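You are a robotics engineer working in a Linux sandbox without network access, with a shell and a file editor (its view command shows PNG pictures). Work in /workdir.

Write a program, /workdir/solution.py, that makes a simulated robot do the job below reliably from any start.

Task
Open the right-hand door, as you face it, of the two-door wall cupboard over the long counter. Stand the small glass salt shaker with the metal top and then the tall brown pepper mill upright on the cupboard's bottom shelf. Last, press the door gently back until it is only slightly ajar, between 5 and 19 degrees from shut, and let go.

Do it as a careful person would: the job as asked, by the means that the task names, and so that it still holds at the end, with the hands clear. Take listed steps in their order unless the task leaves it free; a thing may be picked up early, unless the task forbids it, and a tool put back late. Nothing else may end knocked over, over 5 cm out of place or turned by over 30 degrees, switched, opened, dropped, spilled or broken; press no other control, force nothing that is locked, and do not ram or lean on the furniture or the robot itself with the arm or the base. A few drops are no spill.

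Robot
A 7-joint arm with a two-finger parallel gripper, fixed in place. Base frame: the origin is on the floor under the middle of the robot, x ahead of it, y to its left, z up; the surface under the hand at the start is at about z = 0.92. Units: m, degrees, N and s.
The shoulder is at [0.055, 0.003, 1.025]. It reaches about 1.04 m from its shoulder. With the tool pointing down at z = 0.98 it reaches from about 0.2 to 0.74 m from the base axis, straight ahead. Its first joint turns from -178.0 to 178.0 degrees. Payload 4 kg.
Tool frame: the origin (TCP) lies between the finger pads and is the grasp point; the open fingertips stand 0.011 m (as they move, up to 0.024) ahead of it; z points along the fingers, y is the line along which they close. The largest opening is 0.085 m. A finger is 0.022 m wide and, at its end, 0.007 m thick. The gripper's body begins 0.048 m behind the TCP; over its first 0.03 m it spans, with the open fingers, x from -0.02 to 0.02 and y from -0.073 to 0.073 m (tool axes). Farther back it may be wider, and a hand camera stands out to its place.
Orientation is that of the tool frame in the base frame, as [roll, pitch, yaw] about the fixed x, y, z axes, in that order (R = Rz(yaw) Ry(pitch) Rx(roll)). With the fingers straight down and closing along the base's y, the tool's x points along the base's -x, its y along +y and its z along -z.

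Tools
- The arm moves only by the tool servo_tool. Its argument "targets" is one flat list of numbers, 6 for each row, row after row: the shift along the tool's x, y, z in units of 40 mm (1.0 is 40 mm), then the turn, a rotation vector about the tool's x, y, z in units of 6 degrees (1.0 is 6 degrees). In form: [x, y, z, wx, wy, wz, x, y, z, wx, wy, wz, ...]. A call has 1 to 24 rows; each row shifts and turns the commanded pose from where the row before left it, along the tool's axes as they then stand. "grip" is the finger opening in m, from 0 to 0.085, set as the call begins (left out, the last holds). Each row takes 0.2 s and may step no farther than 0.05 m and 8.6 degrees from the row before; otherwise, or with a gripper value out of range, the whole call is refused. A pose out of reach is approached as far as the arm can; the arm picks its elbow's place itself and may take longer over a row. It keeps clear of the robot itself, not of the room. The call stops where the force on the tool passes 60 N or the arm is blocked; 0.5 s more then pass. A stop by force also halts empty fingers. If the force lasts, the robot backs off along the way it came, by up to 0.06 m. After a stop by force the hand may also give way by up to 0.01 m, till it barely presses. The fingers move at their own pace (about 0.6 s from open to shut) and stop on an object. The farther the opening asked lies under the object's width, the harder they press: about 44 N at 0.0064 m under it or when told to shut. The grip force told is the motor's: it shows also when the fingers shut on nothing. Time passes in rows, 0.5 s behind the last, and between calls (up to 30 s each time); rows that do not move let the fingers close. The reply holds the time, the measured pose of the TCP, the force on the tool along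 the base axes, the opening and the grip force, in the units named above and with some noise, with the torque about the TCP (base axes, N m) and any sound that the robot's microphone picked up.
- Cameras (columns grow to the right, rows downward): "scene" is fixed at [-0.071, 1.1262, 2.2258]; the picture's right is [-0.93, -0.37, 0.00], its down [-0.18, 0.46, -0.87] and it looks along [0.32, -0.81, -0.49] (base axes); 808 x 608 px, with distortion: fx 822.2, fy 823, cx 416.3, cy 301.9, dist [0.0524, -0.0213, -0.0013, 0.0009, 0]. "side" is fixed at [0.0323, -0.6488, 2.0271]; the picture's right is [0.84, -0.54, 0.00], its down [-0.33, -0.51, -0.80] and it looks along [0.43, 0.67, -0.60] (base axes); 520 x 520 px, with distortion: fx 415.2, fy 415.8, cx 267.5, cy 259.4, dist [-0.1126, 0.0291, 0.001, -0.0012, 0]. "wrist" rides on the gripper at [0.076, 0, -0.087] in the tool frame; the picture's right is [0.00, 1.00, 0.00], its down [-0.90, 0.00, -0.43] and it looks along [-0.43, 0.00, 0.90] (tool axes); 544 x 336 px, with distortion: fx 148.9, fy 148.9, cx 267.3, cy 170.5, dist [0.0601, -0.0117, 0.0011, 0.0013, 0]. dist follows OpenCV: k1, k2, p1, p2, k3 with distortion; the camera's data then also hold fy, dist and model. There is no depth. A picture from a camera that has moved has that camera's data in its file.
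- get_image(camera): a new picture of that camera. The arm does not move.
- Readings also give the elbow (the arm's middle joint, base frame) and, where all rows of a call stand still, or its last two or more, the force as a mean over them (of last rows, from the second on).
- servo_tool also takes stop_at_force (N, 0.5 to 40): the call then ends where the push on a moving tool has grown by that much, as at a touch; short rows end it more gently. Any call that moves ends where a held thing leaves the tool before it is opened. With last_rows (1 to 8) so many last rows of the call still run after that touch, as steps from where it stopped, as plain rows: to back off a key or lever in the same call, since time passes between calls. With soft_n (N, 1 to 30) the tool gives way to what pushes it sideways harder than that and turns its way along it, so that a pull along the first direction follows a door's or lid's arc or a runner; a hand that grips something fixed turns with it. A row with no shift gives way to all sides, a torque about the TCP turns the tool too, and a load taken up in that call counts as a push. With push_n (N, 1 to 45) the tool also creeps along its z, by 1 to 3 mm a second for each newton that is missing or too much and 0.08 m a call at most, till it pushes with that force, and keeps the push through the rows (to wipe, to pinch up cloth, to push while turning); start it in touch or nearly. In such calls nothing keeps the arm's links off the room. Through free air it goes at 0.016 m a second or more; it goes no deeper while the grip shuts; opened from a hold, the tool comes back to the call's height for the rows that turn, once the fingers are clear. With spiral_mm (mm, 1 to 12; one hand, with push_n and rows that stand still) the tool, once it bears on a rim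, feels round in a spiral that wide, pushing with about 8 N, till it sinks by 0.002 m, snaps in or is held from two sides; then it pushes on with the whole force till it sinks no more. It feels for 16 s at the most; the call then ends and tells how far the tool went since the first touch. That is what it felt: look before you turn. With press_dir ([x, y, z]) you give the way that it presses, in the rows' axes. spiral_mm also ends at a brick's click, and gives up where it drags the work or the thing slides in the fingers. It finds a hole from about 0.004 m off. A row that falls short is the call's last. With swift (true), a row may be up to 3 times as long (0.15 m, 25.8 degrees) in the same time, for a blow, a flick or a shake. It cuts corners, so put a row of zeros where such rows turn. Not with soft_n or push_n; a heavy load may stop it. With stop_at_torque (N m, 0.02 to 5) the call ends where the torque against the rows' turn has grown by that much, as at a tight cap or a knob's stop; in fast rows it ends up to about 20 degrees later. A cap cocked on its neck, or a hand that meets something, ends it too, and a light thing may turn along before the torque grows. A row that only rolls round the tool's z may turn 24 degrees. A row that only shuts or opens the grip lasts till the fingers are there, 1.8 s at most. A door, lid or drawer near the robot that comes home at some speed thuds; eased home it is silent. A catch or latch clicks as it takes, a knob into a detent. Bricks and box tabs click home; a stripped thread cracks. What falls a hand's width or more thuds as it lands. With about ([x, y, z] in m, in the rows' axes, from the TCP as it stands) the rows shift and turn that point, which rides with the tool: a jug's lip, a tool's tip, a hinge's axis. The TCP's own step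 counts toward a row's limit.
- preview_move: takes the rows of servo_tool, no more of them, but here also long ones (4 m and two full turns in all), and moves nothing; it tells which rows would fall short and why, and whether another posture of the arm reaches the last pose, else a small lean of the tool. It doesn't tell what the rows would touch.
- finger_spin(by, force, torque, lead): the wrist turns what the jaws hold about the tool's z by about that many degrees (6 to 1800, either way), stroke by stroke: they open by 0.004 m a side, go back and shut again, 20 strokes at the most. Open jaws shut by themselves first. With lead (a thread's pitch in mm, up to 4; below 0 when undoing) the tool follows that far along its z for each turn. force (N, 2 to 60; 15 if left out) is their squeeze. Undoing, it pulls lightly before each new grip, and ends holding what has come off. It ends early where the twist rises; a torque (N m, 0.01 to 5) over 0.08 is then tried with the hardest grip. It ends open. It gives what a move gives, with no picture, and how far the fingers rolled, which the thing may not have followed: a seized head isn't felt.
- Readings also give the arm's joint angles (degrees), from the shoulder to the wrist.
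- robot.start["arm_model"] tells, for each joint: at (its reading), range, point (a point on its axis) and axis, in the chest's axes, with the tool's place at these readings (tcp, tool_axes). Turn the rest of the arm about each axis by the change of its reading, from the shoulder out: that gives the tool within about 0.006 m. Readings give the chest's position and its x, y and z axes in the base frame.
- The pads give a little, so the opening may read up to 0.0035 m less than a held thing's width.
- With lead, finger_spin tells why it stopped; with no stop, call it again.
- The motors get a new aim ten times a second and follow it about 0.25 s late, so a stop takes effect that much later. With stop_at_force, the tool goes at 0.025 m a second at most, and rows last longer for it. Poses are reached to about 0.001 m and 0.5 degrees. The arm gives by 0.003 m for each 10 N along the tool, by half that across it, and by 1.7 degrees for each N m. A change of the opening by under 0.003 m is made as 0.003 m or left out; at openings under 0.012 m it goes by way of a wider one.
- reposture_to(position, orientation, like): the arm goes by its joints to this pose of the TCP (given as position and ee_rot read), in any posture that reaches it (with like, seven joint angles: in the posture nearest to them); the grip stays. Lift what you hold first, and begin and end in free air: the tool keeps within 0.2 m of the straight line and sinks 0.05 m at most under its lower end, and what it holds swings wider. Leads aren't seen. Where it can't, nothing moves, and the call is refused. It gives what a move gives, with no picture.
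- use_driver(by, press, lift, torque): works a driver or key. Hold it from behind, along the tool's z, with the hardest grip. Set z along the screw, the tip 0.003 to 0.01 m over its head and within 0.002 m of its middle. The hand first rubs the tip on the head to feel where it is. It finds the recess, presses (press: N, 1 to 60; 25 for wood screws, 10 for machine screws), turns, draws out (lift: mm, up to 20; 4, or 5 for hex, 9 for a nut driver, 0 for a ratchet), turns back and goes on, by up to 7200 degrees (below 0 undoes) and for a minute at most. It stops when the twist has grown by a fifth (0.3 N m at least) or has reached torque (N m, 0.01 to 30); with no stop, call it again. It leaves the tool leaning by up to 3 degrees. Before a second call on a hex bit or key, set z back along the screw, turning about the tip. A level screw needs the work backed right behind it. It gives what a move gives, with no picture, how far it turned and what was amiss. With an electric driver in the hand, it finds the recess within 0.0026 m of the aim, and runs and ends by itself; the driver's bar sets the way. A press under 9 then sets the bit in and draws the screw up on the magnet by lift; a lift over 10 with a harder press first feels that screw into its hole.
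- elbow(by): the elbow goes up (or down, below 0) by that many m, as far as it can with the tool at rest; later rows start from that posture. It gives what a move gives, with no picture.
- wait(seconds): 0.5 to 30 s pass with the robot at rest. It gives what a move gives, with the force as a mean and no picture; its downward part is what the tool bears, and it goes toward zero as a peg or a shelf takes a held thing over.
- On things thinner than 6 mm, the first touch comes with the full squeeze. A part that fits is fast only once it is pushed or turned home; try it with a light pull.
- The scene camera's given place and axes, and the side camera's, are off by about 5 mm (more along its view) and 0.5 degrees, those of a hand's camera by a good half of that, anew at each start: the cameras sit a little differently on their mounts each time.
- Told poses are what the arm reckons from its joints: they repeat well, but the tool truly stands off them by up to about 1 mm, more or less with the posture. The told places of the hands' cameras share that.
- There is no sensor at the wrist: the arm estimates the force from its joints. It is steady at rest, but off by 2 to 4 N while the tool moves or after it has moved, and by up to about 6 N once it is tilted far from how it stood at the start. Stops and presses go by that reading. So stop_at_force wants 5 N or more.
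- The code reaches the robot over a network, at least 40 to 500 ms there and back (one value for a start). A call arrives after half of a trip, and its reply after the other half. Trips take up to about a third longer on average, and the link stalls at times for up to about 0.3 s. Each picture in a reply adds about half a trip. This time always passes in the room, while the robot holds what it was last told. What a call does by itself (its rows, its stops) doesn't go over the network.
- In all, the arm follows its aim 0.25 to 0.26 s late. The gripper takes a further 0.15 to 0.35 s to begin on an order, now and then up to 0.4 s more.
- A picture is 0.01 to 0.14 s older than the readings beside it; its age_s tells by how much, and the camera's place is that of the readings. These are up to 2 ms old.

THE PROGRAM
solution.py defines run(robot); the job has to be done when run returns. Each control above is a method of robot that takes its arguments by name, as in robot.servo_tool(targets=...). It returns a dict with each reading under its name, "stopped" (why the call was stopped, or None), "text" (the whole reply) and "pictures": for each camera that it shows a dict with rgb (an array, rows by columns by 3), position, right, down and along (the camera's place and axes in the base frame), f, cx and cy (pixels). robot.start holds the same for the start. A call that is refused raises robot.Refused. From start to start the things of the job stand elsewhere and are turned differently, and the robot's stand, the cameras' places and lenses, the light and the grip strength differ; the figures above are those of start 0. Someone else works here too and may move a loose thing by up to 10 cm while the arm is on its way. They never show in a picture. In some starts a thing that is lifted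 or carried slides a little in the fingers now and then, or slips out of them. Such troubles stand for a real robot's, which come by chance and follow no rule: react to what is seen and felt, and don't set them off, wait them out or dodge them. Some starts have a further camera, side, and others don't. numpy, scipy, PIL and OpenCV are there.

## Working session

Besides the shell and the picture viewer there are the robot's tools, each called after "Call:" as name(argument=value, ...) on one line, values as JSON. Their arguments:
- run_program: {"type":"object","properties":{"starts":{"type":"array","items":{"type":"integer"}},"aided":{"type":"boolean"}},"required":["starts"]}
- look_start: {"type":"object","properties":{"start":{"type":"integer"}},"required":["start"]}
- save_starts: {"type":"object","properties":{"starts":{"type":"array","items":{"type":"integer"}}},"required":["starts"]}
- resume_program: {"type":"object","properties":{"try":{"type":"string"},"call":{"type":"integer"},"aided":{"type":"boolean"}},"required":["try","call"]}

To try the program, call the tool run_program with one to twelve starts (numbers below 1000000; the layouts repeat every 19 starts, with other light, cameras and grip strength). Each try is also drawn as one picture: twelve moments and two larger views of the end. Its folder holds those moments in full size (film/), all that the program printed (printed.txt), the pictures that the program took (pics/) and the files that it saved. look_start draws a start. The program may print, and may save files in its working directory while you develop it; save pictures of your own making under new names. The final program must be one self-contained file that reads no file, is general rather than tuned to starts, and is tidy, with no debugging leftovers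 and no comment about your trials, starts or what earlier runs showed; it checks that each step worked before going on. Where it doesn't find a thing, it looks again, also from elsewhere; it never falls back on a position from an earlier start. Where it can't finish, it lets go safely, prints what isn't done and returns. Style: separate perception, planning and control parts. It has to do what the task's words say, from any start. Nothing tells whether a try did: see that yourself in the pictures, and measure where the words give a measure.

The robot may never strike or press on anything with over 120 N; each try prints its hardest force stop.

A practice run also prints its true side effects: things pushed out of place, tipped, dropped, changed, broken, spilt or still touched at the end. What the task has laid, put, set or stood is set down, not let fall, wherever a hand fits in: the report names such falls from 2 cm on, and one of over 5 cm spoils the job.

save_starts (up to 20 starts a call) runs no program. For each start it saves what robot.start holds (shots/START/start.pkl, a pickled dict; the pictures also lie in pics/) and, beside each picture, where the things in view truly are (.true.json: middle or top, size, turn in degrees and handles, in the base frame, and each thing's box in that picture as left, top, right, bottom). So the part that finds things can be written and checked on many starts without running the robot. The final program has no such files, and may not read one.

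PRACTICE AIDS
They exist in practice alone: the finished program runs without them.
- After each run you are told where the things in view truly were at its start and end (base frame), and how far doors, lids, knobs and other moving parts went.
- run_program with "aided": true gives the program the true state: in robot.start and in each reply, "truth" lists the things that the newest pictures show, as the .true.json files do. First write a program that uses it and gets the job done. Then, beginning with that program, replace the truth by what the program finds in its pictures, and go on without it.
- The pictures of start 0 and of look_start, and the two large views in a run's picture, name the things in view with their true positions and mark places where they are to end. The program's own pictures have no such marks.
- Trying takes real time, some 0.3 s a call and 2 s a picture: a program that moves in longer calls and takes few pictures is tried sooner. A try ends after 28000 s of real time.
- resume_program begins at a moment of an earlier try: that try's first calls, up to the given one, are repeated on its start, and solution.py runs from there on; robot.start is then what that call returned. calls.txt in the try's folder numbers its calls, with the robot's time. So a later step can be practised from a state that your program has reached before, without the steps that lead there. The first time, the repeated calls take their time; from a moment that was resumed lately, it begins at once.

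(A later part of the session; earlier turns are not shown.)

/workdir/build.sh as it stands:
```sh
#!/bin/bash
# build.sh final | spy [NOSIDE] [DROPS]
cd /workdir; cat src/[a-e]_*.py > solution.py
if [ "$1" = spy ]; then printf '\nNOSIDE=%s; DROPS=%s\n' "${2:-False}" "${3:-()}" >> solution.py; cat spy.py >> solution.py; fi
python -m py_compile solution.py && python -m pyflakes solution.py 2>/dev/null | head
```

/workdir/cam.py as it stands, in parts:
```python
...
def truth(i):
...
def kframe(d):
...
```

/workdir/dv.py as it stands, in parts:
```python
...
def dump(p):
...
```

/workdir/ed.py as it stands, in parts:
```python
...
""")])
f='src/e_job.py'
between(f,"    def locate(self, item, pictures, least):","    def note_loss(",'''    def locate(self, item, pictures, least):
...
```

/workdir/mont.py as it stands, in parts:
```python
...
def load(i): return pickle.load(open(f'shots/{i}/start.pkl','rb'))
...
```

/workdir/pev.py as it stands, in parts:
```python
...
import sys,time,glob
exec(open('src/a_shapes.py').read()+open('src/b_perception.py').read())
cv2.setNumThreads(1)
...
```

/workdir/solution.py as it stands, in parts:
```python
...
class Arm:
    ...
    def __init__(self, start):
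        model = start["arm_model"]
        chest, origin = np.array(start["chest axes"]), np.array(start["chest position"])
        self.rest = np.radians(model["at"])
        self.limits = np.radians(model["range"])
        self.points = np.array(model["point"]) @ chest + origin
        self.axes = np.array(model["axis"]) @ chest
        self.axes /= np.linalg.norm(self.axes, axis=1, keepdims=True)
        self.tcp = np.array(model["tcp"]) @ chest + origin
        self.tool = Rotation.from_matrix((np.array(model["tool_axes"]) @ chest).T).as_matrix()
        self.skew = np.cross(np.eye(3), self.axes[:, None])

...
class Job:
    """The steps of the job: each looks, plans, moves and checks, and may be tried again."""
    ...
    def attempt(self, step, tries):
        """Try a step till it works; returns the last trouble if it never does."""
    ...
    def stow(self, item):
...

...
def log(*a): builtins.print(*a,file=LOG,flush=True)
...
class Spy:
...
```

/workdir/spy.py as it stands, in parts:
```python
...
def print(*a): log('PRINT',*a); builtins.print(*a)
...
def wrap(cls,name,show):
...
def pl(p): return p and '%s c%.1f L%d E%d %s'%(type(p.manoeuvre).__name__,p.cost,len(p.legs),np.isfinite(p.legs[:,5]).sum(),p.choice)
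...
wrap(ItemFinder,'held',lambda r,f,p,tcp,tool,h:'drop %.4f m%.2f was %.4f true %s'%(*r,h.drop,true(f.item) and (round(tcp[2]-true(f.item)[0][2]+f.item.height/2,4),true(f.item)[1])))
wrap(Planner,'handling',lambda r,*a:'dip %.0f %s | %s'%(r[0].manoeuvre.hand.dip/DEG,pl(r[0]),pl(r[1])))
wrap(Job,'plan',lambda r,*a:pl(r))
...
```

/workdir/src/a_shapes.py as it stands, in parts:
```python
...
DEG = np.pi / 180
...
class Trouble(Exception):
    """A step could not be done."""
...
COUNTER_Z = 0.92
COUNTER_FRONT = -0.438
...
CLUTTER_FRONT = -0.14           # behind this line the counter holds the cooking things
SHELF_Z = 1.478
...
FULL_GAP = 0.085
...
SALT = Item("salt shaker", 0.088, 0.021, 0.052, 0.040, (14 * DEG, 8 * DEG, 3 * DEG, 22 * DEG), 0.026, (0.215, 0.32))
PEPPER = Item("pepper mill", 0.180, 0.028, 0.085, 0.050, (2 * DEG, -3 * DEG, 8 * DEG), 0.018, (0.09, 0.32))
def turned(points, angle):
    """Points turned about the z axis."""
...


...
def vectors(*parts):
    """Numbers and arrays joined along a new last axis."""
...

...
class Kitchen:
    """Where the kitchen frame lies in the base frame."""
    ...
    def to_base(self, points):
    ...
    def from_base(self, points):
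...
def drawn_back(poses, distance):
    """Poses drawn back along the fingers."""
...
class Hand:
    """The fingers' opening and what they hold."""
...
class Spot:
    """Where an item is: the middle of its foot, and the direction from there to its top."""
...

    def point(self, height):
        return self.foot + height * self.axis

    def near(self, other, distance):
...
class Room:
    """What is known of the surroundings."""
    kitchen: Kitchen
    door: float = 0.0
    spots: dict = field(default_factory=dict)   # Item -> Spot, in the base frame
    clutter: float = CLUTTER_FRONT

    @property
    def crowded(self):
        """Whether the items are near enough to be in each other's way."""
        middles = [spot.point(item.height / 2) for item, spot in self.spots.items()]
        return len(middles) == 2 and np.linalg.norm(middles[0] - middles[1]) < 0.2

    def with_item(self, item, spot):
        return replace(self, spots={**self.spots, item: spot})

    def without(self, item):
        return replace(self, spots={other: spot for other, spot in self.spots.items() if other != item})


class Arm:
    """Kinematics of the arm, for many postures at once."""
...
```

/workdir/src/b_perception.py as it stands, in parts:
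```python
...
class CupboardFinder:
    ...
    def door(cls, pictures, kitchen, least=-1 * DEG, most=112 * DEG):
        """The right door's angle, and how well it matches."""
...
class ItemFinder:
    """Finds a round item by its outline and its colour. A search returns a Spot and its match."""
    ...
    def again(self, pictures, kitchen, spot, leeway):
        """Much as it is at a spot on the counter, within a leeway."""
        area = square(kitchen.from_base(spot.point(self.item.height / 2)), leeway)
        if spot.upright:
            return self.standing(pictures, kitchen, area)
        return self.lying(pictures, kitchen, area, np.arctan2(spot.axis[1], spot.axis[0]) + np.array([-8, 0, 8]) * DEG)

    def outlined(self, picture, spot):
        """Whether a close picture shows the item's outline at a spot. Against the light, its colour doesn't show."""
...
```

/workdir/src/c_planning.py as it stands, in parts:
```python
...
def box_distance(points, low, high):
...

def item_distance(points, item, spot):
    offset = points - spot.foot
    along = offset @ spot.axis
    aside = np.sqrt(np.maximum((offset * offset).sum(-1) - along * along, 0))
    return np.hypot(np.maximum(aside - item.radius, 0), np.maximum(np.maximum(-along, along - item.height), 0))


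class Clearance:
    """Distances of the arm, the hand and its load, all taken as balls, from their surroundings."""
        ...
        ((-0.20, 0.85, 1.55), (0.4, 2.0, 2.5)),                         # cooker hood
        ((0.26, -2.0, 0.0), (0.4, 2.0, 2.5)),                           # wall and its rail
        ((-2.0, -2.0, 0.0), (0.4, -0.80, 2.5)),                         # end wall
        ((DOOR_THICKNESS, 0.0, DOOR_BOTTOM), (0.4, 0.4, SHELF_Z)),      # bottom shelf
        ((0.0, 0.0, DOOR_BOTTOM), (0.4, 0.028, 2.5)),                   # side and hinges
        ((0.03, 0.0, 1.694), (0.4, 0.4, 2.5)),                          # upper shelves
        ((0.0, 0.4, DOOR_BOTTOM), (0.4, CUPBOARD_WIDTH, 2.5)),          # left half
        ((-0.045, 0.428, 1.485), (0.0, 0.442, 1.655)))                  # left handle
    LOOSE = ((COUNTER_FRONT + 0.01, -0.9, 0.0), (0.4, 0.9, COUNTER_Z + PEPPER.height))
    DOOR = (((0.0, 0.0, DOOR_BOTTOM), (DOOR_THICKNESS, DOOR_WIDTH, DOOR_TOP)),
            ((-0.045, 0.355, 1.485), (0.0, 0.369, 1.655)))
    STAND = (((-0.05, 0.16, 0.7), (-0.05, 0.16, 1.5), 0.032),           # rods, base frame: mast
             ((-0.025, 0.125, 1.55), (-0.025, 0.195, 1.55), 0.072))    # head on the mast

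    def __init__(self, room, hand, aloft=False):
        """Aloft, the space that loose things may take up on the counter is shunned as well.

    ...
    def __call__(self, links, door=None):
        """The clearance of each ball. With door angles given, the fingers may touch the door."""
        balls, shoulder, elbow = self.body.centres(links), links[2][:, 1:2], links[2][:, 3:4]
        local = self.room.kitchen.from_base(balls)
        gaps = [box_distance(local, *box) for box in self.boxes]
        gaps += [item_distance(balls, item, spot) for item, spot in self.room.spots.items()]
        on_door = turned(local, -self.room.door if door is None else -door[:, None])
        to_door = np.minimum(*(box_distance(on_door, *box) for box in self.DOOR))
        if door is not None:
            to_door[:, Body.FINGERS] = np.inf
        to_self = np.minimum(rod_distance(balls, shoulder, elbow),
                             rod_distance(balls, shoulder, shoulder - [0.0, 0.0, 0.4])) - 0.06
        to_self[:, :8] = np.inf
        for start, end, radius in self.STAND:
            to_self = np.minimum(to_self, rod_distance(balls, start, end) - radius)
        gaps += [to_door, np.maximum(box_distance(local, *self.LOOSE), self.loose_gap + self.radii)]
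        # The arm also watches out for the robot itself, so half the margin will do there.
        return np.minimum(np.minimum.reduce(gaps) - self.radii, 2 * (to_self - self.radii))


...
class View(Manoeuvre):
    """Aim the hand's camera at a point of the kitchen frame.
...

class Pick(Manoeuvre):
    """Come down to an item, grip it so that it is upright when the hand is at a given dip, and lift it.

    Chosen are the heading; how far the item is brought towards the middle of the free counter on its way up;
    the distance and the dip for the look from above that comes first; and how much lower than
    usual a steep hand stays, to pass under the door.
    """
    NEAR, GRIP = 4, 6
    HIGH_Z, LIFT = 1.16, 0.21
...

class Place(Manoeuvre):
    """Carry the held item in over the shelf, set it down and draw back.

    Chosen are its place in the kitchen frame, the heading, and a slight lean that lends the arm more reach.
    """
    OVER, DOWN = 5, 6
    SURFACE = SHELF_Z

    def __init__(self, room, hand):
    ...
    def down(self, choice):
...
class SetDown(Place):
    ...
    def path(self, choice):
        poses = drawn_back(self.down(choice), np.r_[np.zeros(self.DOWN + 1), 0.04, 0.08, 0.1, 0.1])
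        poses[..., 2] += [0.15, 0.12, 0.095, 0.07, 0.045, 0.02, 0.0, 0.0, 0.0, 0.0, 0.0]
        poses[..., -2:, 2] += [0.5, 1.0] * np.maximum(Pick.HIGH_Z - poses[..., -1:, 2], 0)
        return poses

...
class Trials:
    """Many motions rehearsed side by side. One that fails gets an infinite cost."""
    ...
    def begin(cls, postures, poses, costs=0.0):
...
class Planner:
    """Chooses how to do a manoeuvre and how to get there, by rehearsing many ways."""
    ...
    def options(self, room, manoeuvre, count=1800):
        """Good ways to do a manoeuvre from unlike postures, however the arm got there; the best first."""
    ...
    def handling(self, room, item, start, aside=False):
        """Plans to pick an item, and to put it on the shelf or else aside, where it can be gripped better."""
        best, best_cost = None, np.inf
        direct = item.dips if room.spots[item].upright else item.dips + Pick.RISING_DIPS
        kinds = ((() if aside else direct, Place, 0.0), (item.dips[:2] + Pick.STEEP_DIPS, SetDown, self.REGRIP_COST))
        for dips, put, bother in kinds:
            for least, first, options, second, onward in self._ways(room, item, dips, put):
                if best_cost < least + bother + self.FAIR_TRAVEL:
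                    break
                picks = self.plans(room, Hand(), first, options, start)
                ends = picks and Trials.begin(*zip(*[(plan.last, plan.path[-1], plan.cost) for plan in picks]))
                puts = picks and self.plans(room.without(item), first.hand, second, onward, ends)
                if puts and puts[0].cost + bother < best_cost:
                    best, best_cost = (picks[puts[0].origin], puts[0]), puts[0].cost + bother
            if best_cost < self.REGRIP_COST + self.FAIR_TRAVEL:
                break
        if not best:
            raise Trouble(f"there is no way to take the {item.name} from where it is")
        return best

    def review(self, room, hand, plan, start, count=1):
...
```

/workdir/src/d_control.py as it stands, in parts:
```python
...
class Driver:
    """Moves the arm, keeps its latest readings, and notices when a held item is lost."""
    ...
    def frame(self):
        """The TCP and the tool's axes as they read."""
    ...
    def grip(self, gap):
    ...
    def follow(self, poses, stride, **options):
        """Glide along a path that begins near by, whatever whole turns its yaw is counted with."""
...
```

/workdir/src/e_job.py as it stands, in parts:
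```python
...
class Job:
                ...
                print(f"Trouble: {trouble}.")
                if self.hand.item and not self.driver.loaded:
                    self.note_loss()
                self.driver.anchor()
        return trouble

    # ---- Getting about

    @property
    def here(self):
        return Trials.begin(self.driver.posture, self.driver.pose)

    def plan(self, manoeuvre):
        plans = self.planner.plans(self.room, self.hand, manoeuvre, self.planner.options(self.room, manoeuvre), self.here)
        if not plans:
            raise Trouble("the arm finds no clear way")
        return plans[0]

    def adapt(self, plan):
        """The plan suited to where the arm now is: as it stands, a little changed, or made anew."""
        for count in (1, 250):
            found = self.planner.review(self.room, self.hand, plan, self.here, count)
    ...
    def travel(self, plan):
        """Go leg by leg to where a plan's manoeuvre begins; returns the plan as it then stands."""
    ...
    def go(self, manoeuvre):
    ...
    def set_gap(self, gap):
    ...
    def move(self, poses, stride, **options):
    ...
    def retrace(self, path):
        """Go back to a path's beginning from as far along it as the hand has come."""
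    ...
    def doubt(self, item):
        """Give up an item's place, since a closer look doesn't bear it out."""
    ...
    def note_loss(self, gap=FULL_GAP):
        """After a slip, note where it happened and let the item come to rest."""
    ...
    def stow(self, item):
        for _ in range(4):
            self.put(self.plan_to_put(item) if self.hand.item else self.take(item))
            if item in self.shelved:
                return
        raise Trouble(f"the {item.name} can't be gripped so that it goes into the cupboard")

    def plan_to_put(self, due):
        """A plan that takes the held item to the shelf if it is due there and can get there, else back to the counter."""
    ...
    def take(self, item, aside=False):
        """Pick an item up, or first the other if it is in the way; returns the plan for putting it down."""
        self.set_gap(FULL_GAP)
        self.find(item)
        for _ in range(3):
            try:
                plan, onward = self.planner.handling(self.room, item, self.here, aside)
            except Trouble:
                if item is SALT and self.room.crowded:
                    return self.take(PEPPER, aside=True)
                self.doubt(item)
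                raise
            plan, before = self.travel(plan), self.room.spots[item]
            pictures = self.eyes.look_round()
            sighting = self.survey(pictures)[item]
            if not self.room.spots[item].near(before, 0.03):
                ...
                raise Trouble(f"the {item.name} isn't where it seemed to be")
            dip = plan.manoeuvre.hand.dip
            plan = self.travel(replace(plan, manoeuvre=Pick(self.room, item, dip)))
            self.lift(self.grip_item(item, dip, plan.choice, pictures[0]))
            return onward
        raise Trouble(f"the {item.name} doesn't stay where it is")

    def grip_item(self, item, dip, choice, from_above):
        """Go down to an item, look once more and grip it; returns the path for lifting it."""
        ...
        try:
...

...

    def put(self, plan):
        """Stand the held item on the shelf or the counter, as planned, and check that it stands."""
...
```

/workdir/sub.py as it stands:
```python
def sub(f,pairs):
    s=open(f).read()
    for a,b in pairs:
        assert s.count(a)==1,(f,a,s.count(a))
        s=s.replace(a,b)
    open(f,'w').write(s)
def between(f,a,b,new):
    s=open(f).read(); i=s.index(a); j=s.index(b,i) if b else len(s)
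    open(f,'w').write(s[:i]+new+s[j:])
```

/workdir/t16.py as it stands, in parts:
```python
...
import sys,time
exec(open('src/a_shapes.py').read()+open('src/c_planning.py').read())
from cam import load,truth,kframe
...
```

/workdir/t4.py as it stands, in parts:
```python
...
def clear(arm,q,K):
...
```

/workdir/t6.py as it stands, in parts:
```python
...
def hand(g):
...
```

View /workdir/v/a.png

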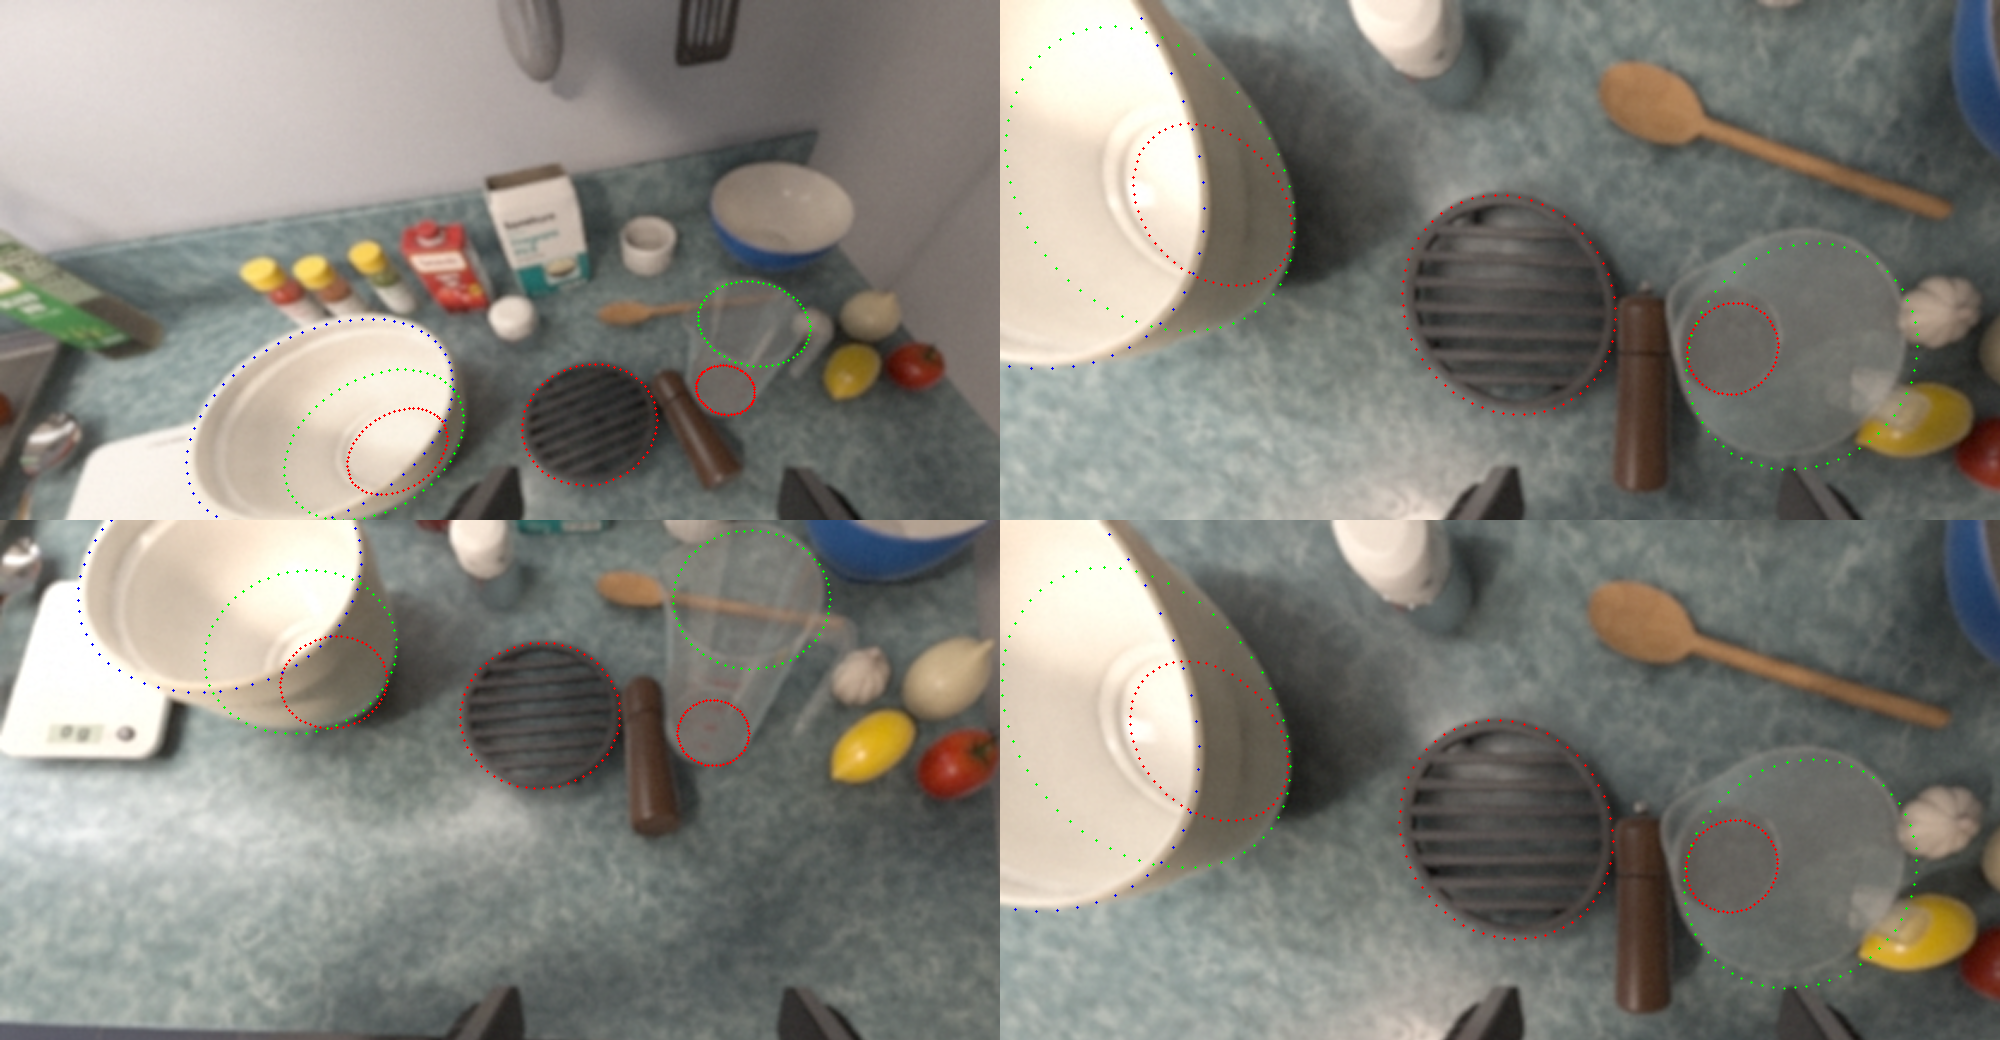

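```bash
cd /workdir; rm -rf src_bak4; cp -r src src_bak4; python3 - <<'E'
from sub import *
sub('src/a_shapes.py',[('''    clutter: float = CLUTTER_FRONT
''','''    clutter: float = CLUTTER_FRONT              # the hand keeps in front of this line, or high above the counter
    brush: float = 0.0                          # by how much it may cut the margin round the cooking things
''')])
sub('src/c_planning.py',[
('''def item_distance(points, item, spot):''','''def cone_distance(points, middle, heights, radii):
    up = points[..., 2] - COUNTER_Z
    aside = np.linalg.norm(points[..., :2] - middle, axis=-1) - np.interp(up, heights, radii)
    return np.hypot(np.maximum(aside, 0), np.maximum(up - heights[-1], 0))


def item_distance(points, item, spot):'''),
('''    LOOSE = ((COUNTER_FRONT''','''    ROUND_WARE = (                                                      # cooking things next to the free strip
        ((-0.028, 0.098), (0.0, 0.04, 0.115), (0.06, 0.098, 0.12)),     # bowl
        ((-0.068, -0.348), (0.0, 0.145), (0.045, 0.068)),               # jug
        ((-0.068, -0.152), (0.018,), (0.09,)))                          # trivet
    FLAT_WARE = (
        ((-0.13, 0.232, 0.0), (0.045, 0.455, 0.939)),                   # scale
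        ((-0.1, -0.455, 0.0), (-0.07, -0.4, 1.06)))                     # the jug's handle
    LOOSE = ((COUNTER_FRONT'''),
('''        on_door = turned(local, -self.room.door if''','''        if self.room.clutter > CLUTTER_FRONT:
            gaps += [cone_distance(local, *cone) + self.room.brush for cone in self.ROUND_WARE]
            gaps += [box_distance(local, *box) + self.room.brush for box in self.FLAT_WARE]
        on_door = turned(local, -self.room.door if'''),
])
between('src/c_planning.py','class Pick(Manoeuvre):','class Place(Manoeuvre):','''class Grasp(Manoeuvre):
    """Come down to an item from a look from above, grip it, and go on with it. style picks one of several kinds."""
    NEAR, GRIP = 4, 6
    HIGH_Z = 1.16
    LOWEST = 0.027              # height of the TCP that keeps the fingertips off the counter

    def __init__(self, room, item, style):
        self.kitchen, self.item, self.spot, self.style = room.kitchen, item, room.spots[item], style

    def anew(self, room):
        """The same, for where the item is in another state of the room."""
        return type(self)(room, self.item, self.style)

    def inward(self, point):
        """How far the middle of the free strip lies from a point, along the kitchen's x."""
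        return (COUNTER_FRONT + CLUTTER_FRONT) / 2 - 0.01 - self.kitchen.from_base(point)[0]

    def there_and_on(self, grip, distance, look, lower, inwards, rises):
        """The way down to the grip, from a distance with a dip to look at; and on by the given shifts."""
        share = np.array([1.0, 0.72, 0.45, 0.2, 0.03, 0.0, 0.0])
        approach = drawn_back(grip, np.array([0.085, 0.085, 0.085, 0.08, 0.06, 0.03, 0.0]) + share * (distance - 0.085))
        approach[..., 2] += share * (self.HIGH_Z - lower - approach[..., :1, 2])
        approach[..., 4] += share * (look - grip[..., 4])
        shifts = turned(vectors(inwards, 0.0, rises), self.kitchen.yaw)
        return np.concatenate([approach, grip + vectors(*np.moveaxis(shifts, -1, 0), 0.0, 0.0)], -2)

    def stages(self, room):
        room = replace(room, clutter=max(room.clutter, self.kitchen.from_base(self.point)[0] + self.free_behind))
        return ([(room, Hand(self.gap))] * (self.NEAR + 1) + [(room.without(self.item), Hand(self.gap))] * 2
                + [(room.without(self.item), self.hand)] * 5)


class Pick(Grasp):
    """Grip an item so that it is upright when the hand is at a given dip, and lift it.

    Chosen are the heading; how far the item is brought towards the middle of the free strip on its way up;
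    the distance and the dip for the look from above; and how much lower than usual a steep hand stays,
    to pass under the door.
    """
    LIFT = 0.21
    STEEP_DIPS = (35 * DEG, 55 * DEG, 80 * DEG)
    RISING_DIPS = (-12 * DEG, -22 * DEG)    # these lend the arm more reach for an item that lies
    STEEP_REACH = 0.036         # how far down from an item's top a steep hand can grip it
    MISFIT = (-0.009, 0.004)    # by how much the fingers' gap on the item may differ from its width

    def __init__(self, room, item, dip):
        super().__init__(room, item, dip)
        spot, drop = self.spot, item.height - self.STEEP_REACH if dip in self.STEEP_DIPS else item.grip_height
        self.hand = Hand(item.grip_width, item, dip, drop)
        self.point, self.dip = spot.point(drop), dip + np.arccos(spot.axis[2])
        self.point[2] = max(self.point[2], COUNTER_Z + self.LOWEST)
        self.gap = FULL_GAP if spot.upright else min(item.grip_width + 0.03, FULL_GAP)
        self.free_behind = 0.055 if self.dip < 30 * DEG else 0.16   # so far the counter is taken to be free
        self.bounds = ((-np.pi, np.pi) if spot.upright else (spot.heading,) * 2, sorted((0.0, self.inward(self.point))),
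                       (0.09, 0.16), 0.7 * self.dip + np.array([10, 45]) * DEG, (0.0, 0.0 if self.dip < 30 * DEG else 0.1))

    def path(self, choice):
        heading, inward, distance, look, lower = (choice[..., k:k + 1] for k in range(5))
        return self.there_and_on(vectors(*self.point, heading, self.dip), distance, look, lower,
                                 inward * [0.0, 0.3, 0.7, 1.0, 1.0], (self.LIFT - lower) * [0.1, 0.3, 0.5, 0.75, 1.0])

    def dislike(self, choice):
        _, inward, distance, look, lower = choice.T
        return (12.0 * np.abs(self.inward(self.point) - inward) + 60.0 * (distance - 0.13) ** 2
                + 3.0 * (look - np.mean(self.bounds[3])) ** 2 + 8.0 * lower)


class Drag(Grasp):
    """Grip an item that lies against the cooking things from whichever end is free, slide it out, and let go.

    Chosen are where along it the fingers grip; the hand's slew against it, its dip and its height; and
    how far it is slid.
    """
    BRUSHES = (0.008, 0.025)    # the kinds: by how much the margin round the cooking things is cut
    OUT = Grasp.GRIP + 3
    MISFIT = (-0.018, 0.016)

    def __init__(self, room, item, brush):
        super().__init__(room, item, brush)
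        self.hand, self.gap = Hand(item.grip_width), item.grip_width + 0.022
        self.point, self.free_behind = self.spot.point(item.height / 2), 0.16
        self.bounds = ((0.012, item.height - 0.022), (-20 * DEG, 20 * DEG), (35 * DEG, 85 * DEG), (self.LOWEST, 0.044),
                       (self.inward(self.point), 0.5 * self.inward(self.point)))

    def path(self, choice):
        along, slew, dip, height, inward = (choice[..., k:k + 1] for k in range(5))
        x, y, _ = np.moveaxis(self.spot.point(along[..., None]), -1, 0)
        heading = self.spot.heading + slew + np.pi * (along > self.item.height / 2)
        return self.there_and_on(vectors(x, y, COUNTER_Z + height, heading, dip), 0.1, 0.5 * dip + 40 * DEG, 0.0,
                                 inward * [0.3, 0.65, 1.0, 1.0, 1.0], [0.0, 0.0, 0.0, 0.1, 0.19])

    def dislike(self, choice):
        _, slew, _, height, inward = choice.T
        return 15.0 * slew ** 2 + 200.0 * (height - self.LOWEST) + 12.0 * (inward - self.bounds[4][0])

    def stages(self, room):
        return super().stages(replace(room, brush=self.style))


''')
sub('src/a_shapes.py',[('''    def point(self, height):''','''    @property
    def heading(self):
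        """Where its top points when it lies."""
        return np.arctan2(self.axis[1], self.axis[0])

    def point(self, height):''')])
sub('src/b_perception.py',[('np.arctan2(spot.axis[1], spot.axis[0]) + np.array','spot.heading + np.array')])
sub('src/c_planning.py',[('Pick.HIGH_Z - poses','Grasp.HIGH_Z - poses'),
('''        if not best:
            raise Trouble(f"there is no way to take the {item.name} from where it is")
        return best
''','''        return best or (self._freeing(room, item, start), None)

    def _freeing(self, room, item, start):
        """A plan to slide an item that can't be picked out from among the cooking things."""
        for drag in (Drag(room, item, brush) for brush in Drag.BRUSHES):
            if not drag.spot.upright and drag.inward(drag.point) < -0.05:
                plans = self.plans(room, Hand(), drag, self.options(room, drag), start)
                if plans:
                    return plans[0]
        raise Trouble(f"there is no way to take the {item.name} from where it is")
'''),
('''        """Plans to pick an item, and to put it on the shelf or else aside, where it can be gripped better."""''',
'''        """Plans to pick an item, and to put it on the shelf or else aside, where it can be gripped better.

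        For an item that has to be slid free first, the second plan is None.
        """''')])
sub('src/e_job.py',[
('''            self.put(self.plan_to_put(item) if self.hand.item else self.take(item))
''','''            plan = self.plan_to_put(item) if self.hand.item else self.take(item)
            if plan:
                self.put(plan)
'''),
('''        """Pick an item up, or first the other if it is in the way; returns the plan for putting it down."""''',
'''        """Pick an item up, or first the other if it is in the way; returns the plan for putting it down.

        An item that lies wedged is only slid free, and None is returned.
        """'''),
('''            dip = plan.manoeuvre.hand.dip
            plan = self.travel(replace(plan, manoeuvre=Pick(self.room, item, dip)))
            self.lift(self.grip_item(item, dip, plan.choice, pictures[0]))
            return onward
''','''            plan = self.travel(replace(plan, manoeuvre=plan.manoeuvre.anew(self.room)))
            path = self.grip_item(plan, pictures[0])
            if onward:
                self.lift(path)
            else:
                self.slide_free(plan.manoeuvre, path)
            return onward
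''')])
between('src/e_job.py','    def grip_item(self','    def put(self','''    def grip_item(self, plan, from_above):
        """Go down to an item, look once more and grip it; returns the path, suited to what was seen."""
        grasp, path, kitchen = plan.manoeuvre, plan.path, self.room.kitchen
        item, finder = grasp.item, ItemFinder(grasp.item)
        self.set_gap(grasp.gap)
        try:
            self.move(path[:Grasp.NEAR + 1], Driver.STEADY)
            close = self.eyes.look()
            spot, match = finder.again([close], kitchen, grasp.spot, 0.03)
            if not (match > finder.CLEAR or finder.outlined(close, spot)) or not spot.near(grasp.spot, 0.025):
                raise Trouble(f"the {item.name} is no longer in front of the hand")
            self.room = self.room.with_item(item, finder.again([close, from_above], kitchen, spot, 0.006)[0])
            grasp = grasp.anew(self.room)
            path = grasp.path(np.clip(plan.choice, *np.transpose(grasp.bounds)))
            self.move(path[Grasp.NEAR:Grasp.GRIP + 1], Driver.SLOW, stop_at_force=10)
            self.driver.grip(0.0)
            if not grasp.MISFIT[0] < self.driver.gap - item.grip_width < grasp.MISFIT[1]:
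                self.driver.grip(grasp.gap)
                raise Trouble(f"the fingers missed the {item.name}")
        except Trouble:
            self.retrace(path[:Grasp.NEAR + 1])
            self.doubt(item)
            raise
        self.room, self.hand = self.room.without(item), grasp.hand
        self.lost.pop(item, None)
        self.doubted[item].clear()
        return path

    def lift(self, path):
        self.driver.loaded = True
        try:
            self.move(path[Grasp.GRIP + 1:], Driver.STEADY)
        except Slipped:
            self.note_loss()
            self.driver.follow(path[-1], Driver.STEADY)
            raise

    def slide_free(self, drag, path):
        self.driver.follow(path[Drag.GRIP + 1:Drag.OUT + 1], Driver.SLOW, stop_at_force=15)
        self.lost[drag.item] = self.driver.frame[0]
        self.set_gap(drag.gap)
        self.move(path[Drag.OUT:], Driver.STEADY)

''')
sub('spy.py',[("wrap(Planner,'handling',lambda r,*a:'dip %.0f %s | %s'%(r[0].manoeuvre.hand.dip/DEG,pl(r[0]),pl(r[1])))","wrap(Planner,'handling',lambda r,*a:'style %.3f %s | %s'%(r[0].manoeuvre.style,pl(r[0]),pl(r[1])))")])
E
./build.sh final; cat t16.py t17.py
```

```text
import os; os.environ['OMP_NUM_THREADS']='1'
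import sys,time
exec(open('src/a_shapes.py').read()+open('src/c_planning.py').read())
from cam import load,truth,kframe
np.set_printoptions(precision=2,suppress=True,linewidth=220)
V=os.environ.get('V')
def one(i):
    if i<1000:
        st=load(i); T=truth(i); K=Kitchen(*kframe(T['right pantry cupboard door']))
        room=Room(K,0.,{it:Spot(np.array(T[it.name]['centre'][:2]+[0.92])) for it in(SALT,PEPPER)})
    else:
        g=np.random.default_rng(i); st=load(int(g.choice([0,1,2]+list(range(4,19)))))
        b=np.array([g.choice([-.568,-.618,-.618,-.618,-.668,-.668,-.718,-.718]),round(g.uniform(-.1,.55)*20)/20,0]); yaw=(g.choice([0,45,45]) if b[1]>.3 else g.choice([0,0,0,0,-45]) if b[1]<.05 else 0)*DEG
        K=Kitchen(*(-turned(b,yaw))[:2],yaw)
        while 1:
            s_=np.array([g.uniform(-.41,-.2),g.uniform(-.05,.55),.92]); p_=np.array([g.uniform(-.41,-.2),s_[1]+g.uniform(-.43,.1),.92]); F=K.to_base([s_,p_]); r=np.linalg.norm(F[:,:2],axis=1)
            if p_[1]>-.2 and np.linalg.norm(s_-p_)>.09 and r.min()>.22 and r.max()<.73: break
        room=Room(K,0.,{SALT:Spot(F[0]),PEPPER:Spot(F[1])})
    arm=Arm(st); pl=Planner(arm); room0=room
    S=[Trials.begin(np.radians(st['joint angles']),np.r_[st['position'],np.pi,np.pi/2])]; out=[]
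    def show(p,t): 
        out.append('%s %.1f L%d %.0fs'%(type(p.manoeuvre).__name__[:3],p.cost,len(p.legs),time.time()-t))
        if V: print(out[-1],p.choice,np.degrees(p.last).round()); print(p.legs)
    def adv(p):
        e=p.path[-1].copy(); S[0]=Trials.begin(p.last,e)
    def go(m,hand=Hand()):
        t=time.time(); o=pl.options(room,m); P=pl.plans(room,hand,m,o,S[0])
        if not P: out.append('FAIL %s %d'%(type(m).__name__,len(o))); raise Trouble
        show(P[0],t); adv(P[0]); return P[0]
    try:
        p=go(Pull(room,(70*DEG,100*DEG))); room=replace(room,door=p.choice[0]); out.append('%.0f'%np.degrees(room.door))
        for it in (SALT,PEPPER):
            if os.environ.get('LIE'):
                rng=np.random.default_rng(i*100+int(os.environ['LIE'])+(it is SALT)*50)
                while 1:
                    h=rng.uniform(-np.pi,np.pi); ax=np.array([np.cos(h),np.sin(h),0]); c=room.spots[it].foot+np.r_[rng.normal(0,.06,2),it.radius]; k=K.from_base(c)
                    if -.41<k[0]<-.17 and np.linalg.norm(c[:2])>.22 and all(np.linalg.norm((s.foot-c)[:2])>.1 for o,s in room.spots.items() if o is not it): break
                room=room.with_item(it,Spot(c-ax*it.height/2,ax)); out.append('h%.0f'%np.degrees(h))
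            for _ in range(3):
                t=time.time(); p,q=pl.handling(room,it,S[0]); q.cost-=p.cost; show(p,t); show(q,t); out.append('d%.0f'%np.degrees(p.manoeuvre.hand.dip)); adv(q); room=room.with_item(it,q.manoeuvre.spot(q.choice))
                if not isinstance(q.manoeuvre,SetDown): break
        go(Press(room,12*DEG),Hand(0.)); room=replace(room,door=12*DEG); go(View(room,(0,0.4,1.6),(20*DEG,50*DEG),(-40*DEG,0.),(0.26,0.40)),Hand(0.))
    except Trouble as e: out.append('FAIL '+str(e)); out.append('base %s yaw %.0f '%(K.from_base([0,0,0])[:2],K.yaw/DEG)+str([K.from_base(s.foot)[:2].round(2).tolist() for s in room.spots.values()]))
    print(i,'|'.join(out),flush=True)
for a in sys.argv[1:]: one(int(a))
import os; os.environ['OMP_NUM_THREADS']='1'
import sys,time,collections
exec(open('src/a_shapes.py').read()+open('src/c_planning.py').read())
from cam import load,truth,kframe
np.set_printoptions(precision=3,suppress=True,linewidth=220)
def why(arm,room,m,n=3000):
    rng=np.random.default_rng(0); low,high=np.array(m.bounds).T; ch=rng.uniform(low,high,(n,len(low))); P=m.path(ch)
    q,l,err,_=arm.solve(rng.uniform(*arm.limits.T,(n,7)),P[:,0],16); ok=err<0.002; C=collections.Counter(); C['noik']=(~ok).sum()
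    g=Clearance(room,m.stages(room)[0][1],True)(l); bad=ok&(g.min(1)<.018)
    for b in g.argmin(1)[bad]: C['arr b%d'%b]+=1
    ok&=~bad
    for s,st in enumerate(m.stages(room)):
        q0=q; q,l,err,ease=arm.solve(q,P[:,s],2); g=Clearance(*st)(l)
        for name,bad in(('err',err>.002),('ease',ease<.02),('jump',np.abs(q-q0).max(1)>25*DEG),('slack',arm.slack(q)<5*DEG)):
            C['s%d %s'%(s,name)]+=(ok&bad).sum(); ok&=~bad
        bad=ok&(g.min(1)<.006)
        for b in g.argmin(1)[bad]: C['s%d b%d'%(s,b)]+=1
        ok&=~bad
    return int(ok.sum()),[(k,int(v)) for k,v in C.most_common(9) if v]
if __name__=='__main__':
  for i,it,h,door in((5,SALT,None,100),(1,SALT,159,100),(2,PEPPER,-175,100),(5,PEPPER,-161,100),(6,PEPPER,-55,100)):
    st=load(i); T=truth(i); arm=Arm(st); K=Kitchen(*kframe(T['right pantry cupboard door']))
    room=Room(K,door*DEG,{x:Spot(np.array(T[x.name]['centre'][:2]+[0.92])) for x in(SALT,PEPPER) if x is PEPPER or it is SALT})
    if h is not None:
        ax=turned([1.,0,0],h*DEG); room=room.with_item(it,Spot(room.spots[it].foot+[0,0,it.radius]-ax*it.height/2,ax))
    print(i,it.name,[s.foot for s in room.spots.values()])
    for dip in it.dips[:2]+Pick.STEEP_DIPS:
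        m=(Pick if h is None else PickLying)(room,it,dip); print('  ',round(dip/DEG),why(arm,room,m))
```

```bash
cd /workdir; cat > t22.py <<'E'
import os; os.environ['OMP_NUM_THREADS']='1'
import sys,time
exec(open('src/a_shapes.py').read()+open('src/c_planning.py').read())
from cam import load,truth,kframe
np.set_printoptions(precision=2,suppress=True,linewidth=220)
IDS=[0,1,2]+list(range(4,19))
def wedge(seed):
    g=np.random.default_rng(seed); i=int(g.choice(IDS)); st=load(i); T=truth(i); K=Kitchen(*kframe(T['right pantry cupboard door']))
    it=(SALT,PEPPER)[seed%2]
    while 1:
        c=np.array([-.3,K.from_base(T[it.name]['centre'])[1]+g.normal(0,.08),.92+it.radius]); a=g.uniform(-70,70)*DEG; d=np.array([np.cos(a),np.sin(a),0]); ax=turned(d,g.choice([-1,1])*np.pi/2)
        for _ in range(130):
            P=c+np.linspace(-1,1,9)[:,None]*ax*(it.height/2-.008)
            G=[cone_distance(P,*x).min() for x in Clearance.ROUND_WARE]+[box_distance(P,*b).min() for b in Clearance.FLAT_WARE]
            if min(G)<it.radius*.92: break
            c=c+.002*d
        else: continue
        break
    return i,st,K,it,Spot(K.to_base(c-ax*it.height/2),turned(ax,K.yaw)),['bowl','jug','trivet','scale','handle'][int(np.argmin(G))],c,ax
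if __name__=='__main__':
  for seed in map(int,sys.argv[1:]):
    i,st,K,it,sp,what,c,ax=wedge(seed); arm=Arm(st); pl=Planner(arm); T=truth(i)
    room=Room(K,95*DEG,{SALT:Spot(K.to_base([.08,.3,SHELF_Z])),PEPPER:Spot(np.array(T['pepper mill']['centre'][:2]+[.92]))}).with_item(it,sp)
    S=Trials.begin(np.radians(st['joint angles']),np.r_[st['position'],np.pi,np.pi/2]); t=time.time()
    v=View(room,(-.3,c[1],.92),(-60*DEG,60*DEG),(35*DEG,75*DEG),(.29,.38)); o=pl.options(room,v)
    if o: S=Trials.begin(o[0].first,v.path(o[0].choice)[0])
    try:
        p,q=pl.handling(room,it,S); r='%s %.3f c%.1f %s %s'%(type(p.manoeuvre).__name__,p.manoeuvre.style,p.cost,p.choice,q and type(q.manoeuvre).__name__)
    except Trouble: r='FAIL'
    print(seed,i,it.name[:4],what,c[:2],'h%.0f'%np.degrees(np.arctan2(ax[1],ax[0])),'r%.2f'%np.linalg.norm(K.to_base(c)[:2]),r,'%.0fs'%(time.time()-t),flush=True)
E
(timeout 560 python3 t22.py $(seq 0 19) > o1.txt 2>&1 &  timeout 560 python3 t22.py $(seq 20 39) > o2.txt 2>&1; wait); cat o1.txt o2.txt
```

```text
0 16 salt bowl [-0.15  0.13] h134 r0.43 Drag 0.008 c5.8 [ 0.06 -0.01  0.76  0.04 -0.13] None 6s
1 9 pepp trivet [-0.2  -0.12] h40 r0.81 FAIL 4s
2 16 salt bowl [-0.15  0.09] h-46 r0.42 Drag 0.008 c6.1 [ 0.01 -0.11  0.72  0.04 -0.13] None 5s
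3 15 pepp trivet [-0.24 -0.09] h-48 r0.49 Pick -0.384 c5.6 [-0.83 -0.05  0.11  1.01  0.04] Place 30s
4 14 salt scale [-0.16  0.28] h-75 r0.47 Drag 0.008 c5.4 [ 0.02  0.07  0.68  0.04 -0.14] None 6s
5 13 pepp bowl [-0.14  0.05] h92 r0.66 Drag 0.025 c8.6 [ 0.16  0.18  0.61  0.03 -0.13] None 5s
6 9 salt scale [-0.16  0.22] h72 r0.60 Pick 0.611 c6.9 [ 1.25 -0.14  0.13  2.28  0.  ] SetDown 9s
7 18 pepp bowl [-0.18  0.21] h129 r0.57 Drag 0.008 c4.3 [ 0.09  0.02  1.21  0.04 -0.12] None 5s
8 13 salt trivet [-0.15 -0.07] h-115 r0.73 Drag 0.025 c6.9 [ 0.04  0.33  0.93  0.04 -0.13] None 5s
9 8 pepp bowl [-0.14  0.07] h104 r0.50 Drag 0.025 c4.8 [ 0.16 -0.01  0.61  0.04 -0.09] None 5s
10 14 salt scale [-0.17  0.26] h136 r0.45 Pick 0.244 c4.1 [ 2.37 -0.12  0.14  1.75  0.  ] Place 9s
11 2 pepp bowl [-0.14  0.09] h-76 r0.58 Drag 0.008 c4.3 [ 0.02  0.08  0.61  0.04 -0.16] None 5s
12 12 salt scale [-0.17  0.34] h-133 r0.70 Pick 0.052 c6.3 [-2.33 -0.12  0.11  1.84  0.  ] Place 64s
13 17 pepp jug [-0.19 -0.33] h134 r0.76 Drag 0.008 c3.7 [ 0.16  0.16  0.61  0.04 -0.11] None 5s
14 2 salt scale [-0.14  0.21] h118 r0.59 Drag 0.008 c4.5 [ 0.04  0.    0.74  0.04 -0.16] None 6s
15 17 pepp trivet [-0.2  -0.17] h68 r0.63 Drag 0.008 c6.4 [ 0.11  0.19  0.62  0.04 -0.08] None 6s
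16 10 salt scale [-0.18  0.21] h33 r0.45 Pick -0.209 c5.8 [ 0.58 -0.13  0.13  1.4   0.  ] Place 5s
17 14 pepp bowl [-0.14  0.12] h98 r0.48 Drag 0.008 c4.3 [ 0.16 -0.    0.61  0.04 -0.16] None 6s
18 17 salt trivet [-0.17 -0.11] h-121 r0.61 Drag 0.008 c8.1 [ 0.04  0.29  0.81  0.04 -0.11] None 7s
19 11 pepp scale [-0.2   0.34] h-122 r0.45 Pick -0.052 c3.4 [-2.12 -0.11  0.15  1.58  0.  ] Place 8s
20 17 salt bowl [-0.13  0.04] h-103 r0.55 FAIL 4s
21 6 pepp bowl [-0.17  0.21] h119 r0.56 Drag 0.008 c3.8 [ 0.11  0.05  0.61  0.04 -0.13] None 5s
22 14 salt trivet [-0.18 -0.1 ] h-148 r0.53 Drag 0.008 c3.5 [ 0.07 -0.01  0.61  0.04 -0.12] None 5s
23 0 pepp bowl [-0.2   0.03] h38 r0.58 Drag 0.008 c3.9 [ 0.01 -0.02  0.61  0.04 -0.09] None 5s
24 7 salt scale [-0.15  0.46] h99 r0.47 Pick 0.244 c5.3 [ 1.73 -0.09  0.16  1.53  0.  ] Place 9s
25 10 pepp bowl [-0.19  0.02] h-130 r0.43 Drag 0.008 c3.5 [ 0.16  0.03  0.61  0.04 -0.11] None 5s
26 16 salt scale [-0.16  0.24] h-46 r0.45 Drag 0.008 c5.1 [ 0.03  0.1   0.63  0.04 -0.14] None 6s
27 0 pepp bowl [-0.2   0.07] h37 r0.56 Drag 0.008 c3.4 [ 0.02 -0.04  0.61  0.04 -0.1 ] None 5s
28 12 salt scale [-0.17  0.48] h127 r0.80 FAIL 4s
29 17 pepp trivet [-0.18 -0.18] h-87 r0.65 Drag 0.008 c5.8 [ 0.02 -0.02  0.61  0.04 -0.09] None 5s
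30 1 salt scale [-0.17  0.26] h-50 r0.57 Drag 0.008 c3.6 [ 0.03  0.03  0.61  0.04 -0.13] None 5s
31 10 pepp bowl [-0.17  0.19] h114 r0.46 Drag 0.008 c4.7 [ 0.09  0.04  0.9   0.04 -0.12] None 5s
32 16 salt trivet [-0.1  -0.02] h-107 r0.47 Drag 0.008 c4.7 [ 0.04 -0.02  0.61  0.04 -0.14] None 5s
33 16 pepp bowl [-0.17  0.06] h-33 r0.40 Drag 0.008 c6.3 [ 0.05  0.    1.47  0.04 -0.09] None 5s
34 1 salt trivet [-0.13 -0.05] h-126 r0.61 Drag 0.008 c4.4 [ 0.04 -0.01  0.61  0.04 -0.17] None 5s
35 1 pepp scale [-0.21  0.25] h-29 r0.53 Pick -0.052 c2.4 [-0.51 -0.08  0.13  1.49  0.  ] Place 7s
36 7 salt scale [-0.18  0.24] h40 r0.47 Pick 0.244 c6.6 [ 0.7  -0.13  0.13  1.77  0.  ] Place 8s
37 2 pepp trivet [-0.25 -0.18] h30 r0.54 Pick -0.052 c2.9 [ 0.52 -0.04  0.12  1.42  0.  ] Place 7s
38 5 salt scale [-0.18  0.34] h-29 r0.56 Pick 0.244 c14.9 [-0.51 -0.13  0.15  1.45  0.  ] Place 103s
39 18 pepp trivet [-0.15 -0.07] h39 r0.74 Drag 0.025 c6.0 [ 0.08 -0.35  0.63  0.04 -0.15] None 5s
```

```bash
cd /workdir; python3 - <<'E'
from sub import *
sub('src/c_planning.py',[('''                       (self.inward(self.point), 0.5 * self.inward(self.point)))''','''                       sorted(self.inward(self.point) * np.array([0.5, 1.0])))'''),
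('12.0 * (inward - self.bounds[4][0])','12.0 * np.abs(self.inward(self.point) - inward)'),
('drag.inward(drag.point) < -0.05','abs(drag.inward(drag.point)) > 0.05')])
from cam import load
import numpy as np
st=load(0); print(list(st)); 
keep={k:(np.array(v).tolist() if not isinstance(v,dict) else {a:np.array(b).tolist() for a,b in v.items()}) for k,v in st.items() if k in('arm_model','chest axes','chest position')}
open('resume_head.py','w').write('MODEL=%r\n'%keep)
E
cat > resume.py <<'E'

def run(robot):
    global SPY
    class R:
        Refused=robot.Refused
        start={**MODEL,**robot.start}
        def __getattr__(s,n): return getattr(robot,n)
    r=R(); log('keys',list(robot.start)); R.start['pictures']={c:robot.get_image(camera=c)['pictures'][c] for c in CAMS}
    SPY=Spy(r); j=SPY.job=Job(SPY); K=Kitchen(*KITCHEN); j.room=Room(K,DOOR*DEG); t=time.time()
    if DUE=='pepper': j.shelved=[SALT]; j.room=j.room.with_item(SALT,Spot(K.to_base([.08,.3,SHELF_Z])))
    it=PEPPER if DUE=='pepper' else SALT; j.lost[it]=j.driver.frame[0]
    try: log('RESULT',j.attempt(lambda:j.stow(it),8))
    except Exception: log(traceback.format_exc()); raise
    finally: pickle.dump(dict(log=SPY.log,pics=SPY.pics),open('dump.pkl','wb')); log('real %.0f s'%(time.time()-t))
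E
cat > bres.sh <<'E'
#!/bin/bash
# bres.sh <run dir> <spy call number> <salt|pepper> <door deg> <cams>
cd /workdir; ./build.sh spy False; cat resume_head.py >> solution.py
python3 - "$@" >> solution.py <<'P'
import sys,pickle
D=pickle.load(open(sys.argv[1]+'/dump.pkl','rb')); k=[x['kitchen'] for x in D['pics']][-1]
print('KITCHEN=%r; DUE=%r; DOOR=%s; CAMS=%r'%(tuple(map(float,k)),sys.argv[3],sys.argv[4],sys.argv[5].split(',')))
P
cat resume.py >> solution.py
E
chmod +x bres.sh; ./bres.sh runs/017_start92 83 pepper 99 wrist,scene; sed -n 78,90p runs/017_start92/calls.txt | cut -c1-120
```

```text
['stopped', 'text', 't', 'position', 'ee_rot', 'force', 'wrist_torque', 'finger_gap', 'finger_force', 'joint angles', 'elbow', 'chest position', 'chest axes', 'pictures', 'arm_model']
78 249.2 s servo_tool
79 252.7 s servo_tool
80 256.3 s servo_tool
81 260.0 s servo_tool
82 262.3 s servo_tool
83 265.1 s wait
84 265.4 s get_image
85 265.8 s get_image
86 284.6 s servo_tool
87 286.8 s elbow
88 287.1 s get_image
89 287.5 s get_image
90 292.7 s get_image
```

Call:
resume_program(try="017_start92", call=83, aided=true)

```text
start 92: the program ran to its end; ended at 491 s after 72 calls; force stops 0; side effects: none; picture: runs/018_start92/film.png
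truly, at the start (base frame, m): right pantry cupboard door middle [0.577, 0.151, 1.818], turned to 0.0 degrees (shut 0.0, open 108.0); salt shaker middle [0.239, -0.065, 0.964], turned 172.0 degrees; pepper mill middle [0.187, -0.137, 1.01], turned 91.0 degrees; stoneware mixing bowl middle [0.54, 0.05, 0.977], turned -90.0 degrees; trivet middle [0.5, -0.2, 0.929], turned -82.0 degrees; kitchen scale tare button middle [0.441, 0.237, 0.939], slid to -0.0 (shut 0.0, open 0.002); dial middle [0.675, -0.13, 0.968], turned to 0.0 degrees (shut 0.0, open 355.0); kitchen timer middle [0.675, -0.13, 0.937], turned -105.0 degrees; measuring jug middle [0.5, -0.4, 0.992], turned -104.0 degrees; lid middle [0.767, -0.06, 1.051], turned -98.0 degrees; tomato puree carton middle [0.767, -0.06, 0.986], turned -98.0 degrees; kitchen scale middle [0.525, 0.295, 0.929], turned -88.0 degrees; lid middle [0.787, 0.035, 1.014], turned -74.0 degrees; lid middle [0.775, 0.1, 1.014], turned -86.0 degrees
truly, at the end (base frame, m): right pantry cupboard door middle [0.37, -0.076, 1.818], turned to 100.4 degrees (shut 0.0, open 108.0); salt shaker middle [0.645, 0.247, 1.522], turned -63.0 degrees; bottom pantry cupboard shelf top [0.74, 0.35, 1.478], turned -90.0 degrees; pepper mill middle [0.675, 0.142, 1.568], turned 161.0 degrees; can of tomatoes middle [0.68, 0.18, 1.767], turned -84.0 degrees; mustard jar middle [0.79, 0.05, 1.755], turned -90.0 degrees; lid middle [0.79, 0.05, 1.795], turned -90.0 degrees; bouillon box middle [0.68, 0.48, 1.514], turned -96.0 degrees
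truly, parts that move: right pantry cupboard door turns from 0 (shut) to 108 (open) degrees: 0 at the start, 0 to 100.4 on the way, 100.4 at the end; kitchen scale tare button slides from 0 (shut) to 2 (open) mm: -0 at the start, -0 to -0 on the way, -0 at the end; dial turns from 0 (shut) to 355 (open) degrees: 0 at the start, 0 to 0 on the way, 0 at the end; left pantry cupboard door turns from 0 (shut) to 108 (open) degrees: 0 at the start, 0 to 0 on the way, 0 at the end
Trouble: the item slipped out of the fingers.
Trouble: the item slipped out of the fingers.
```

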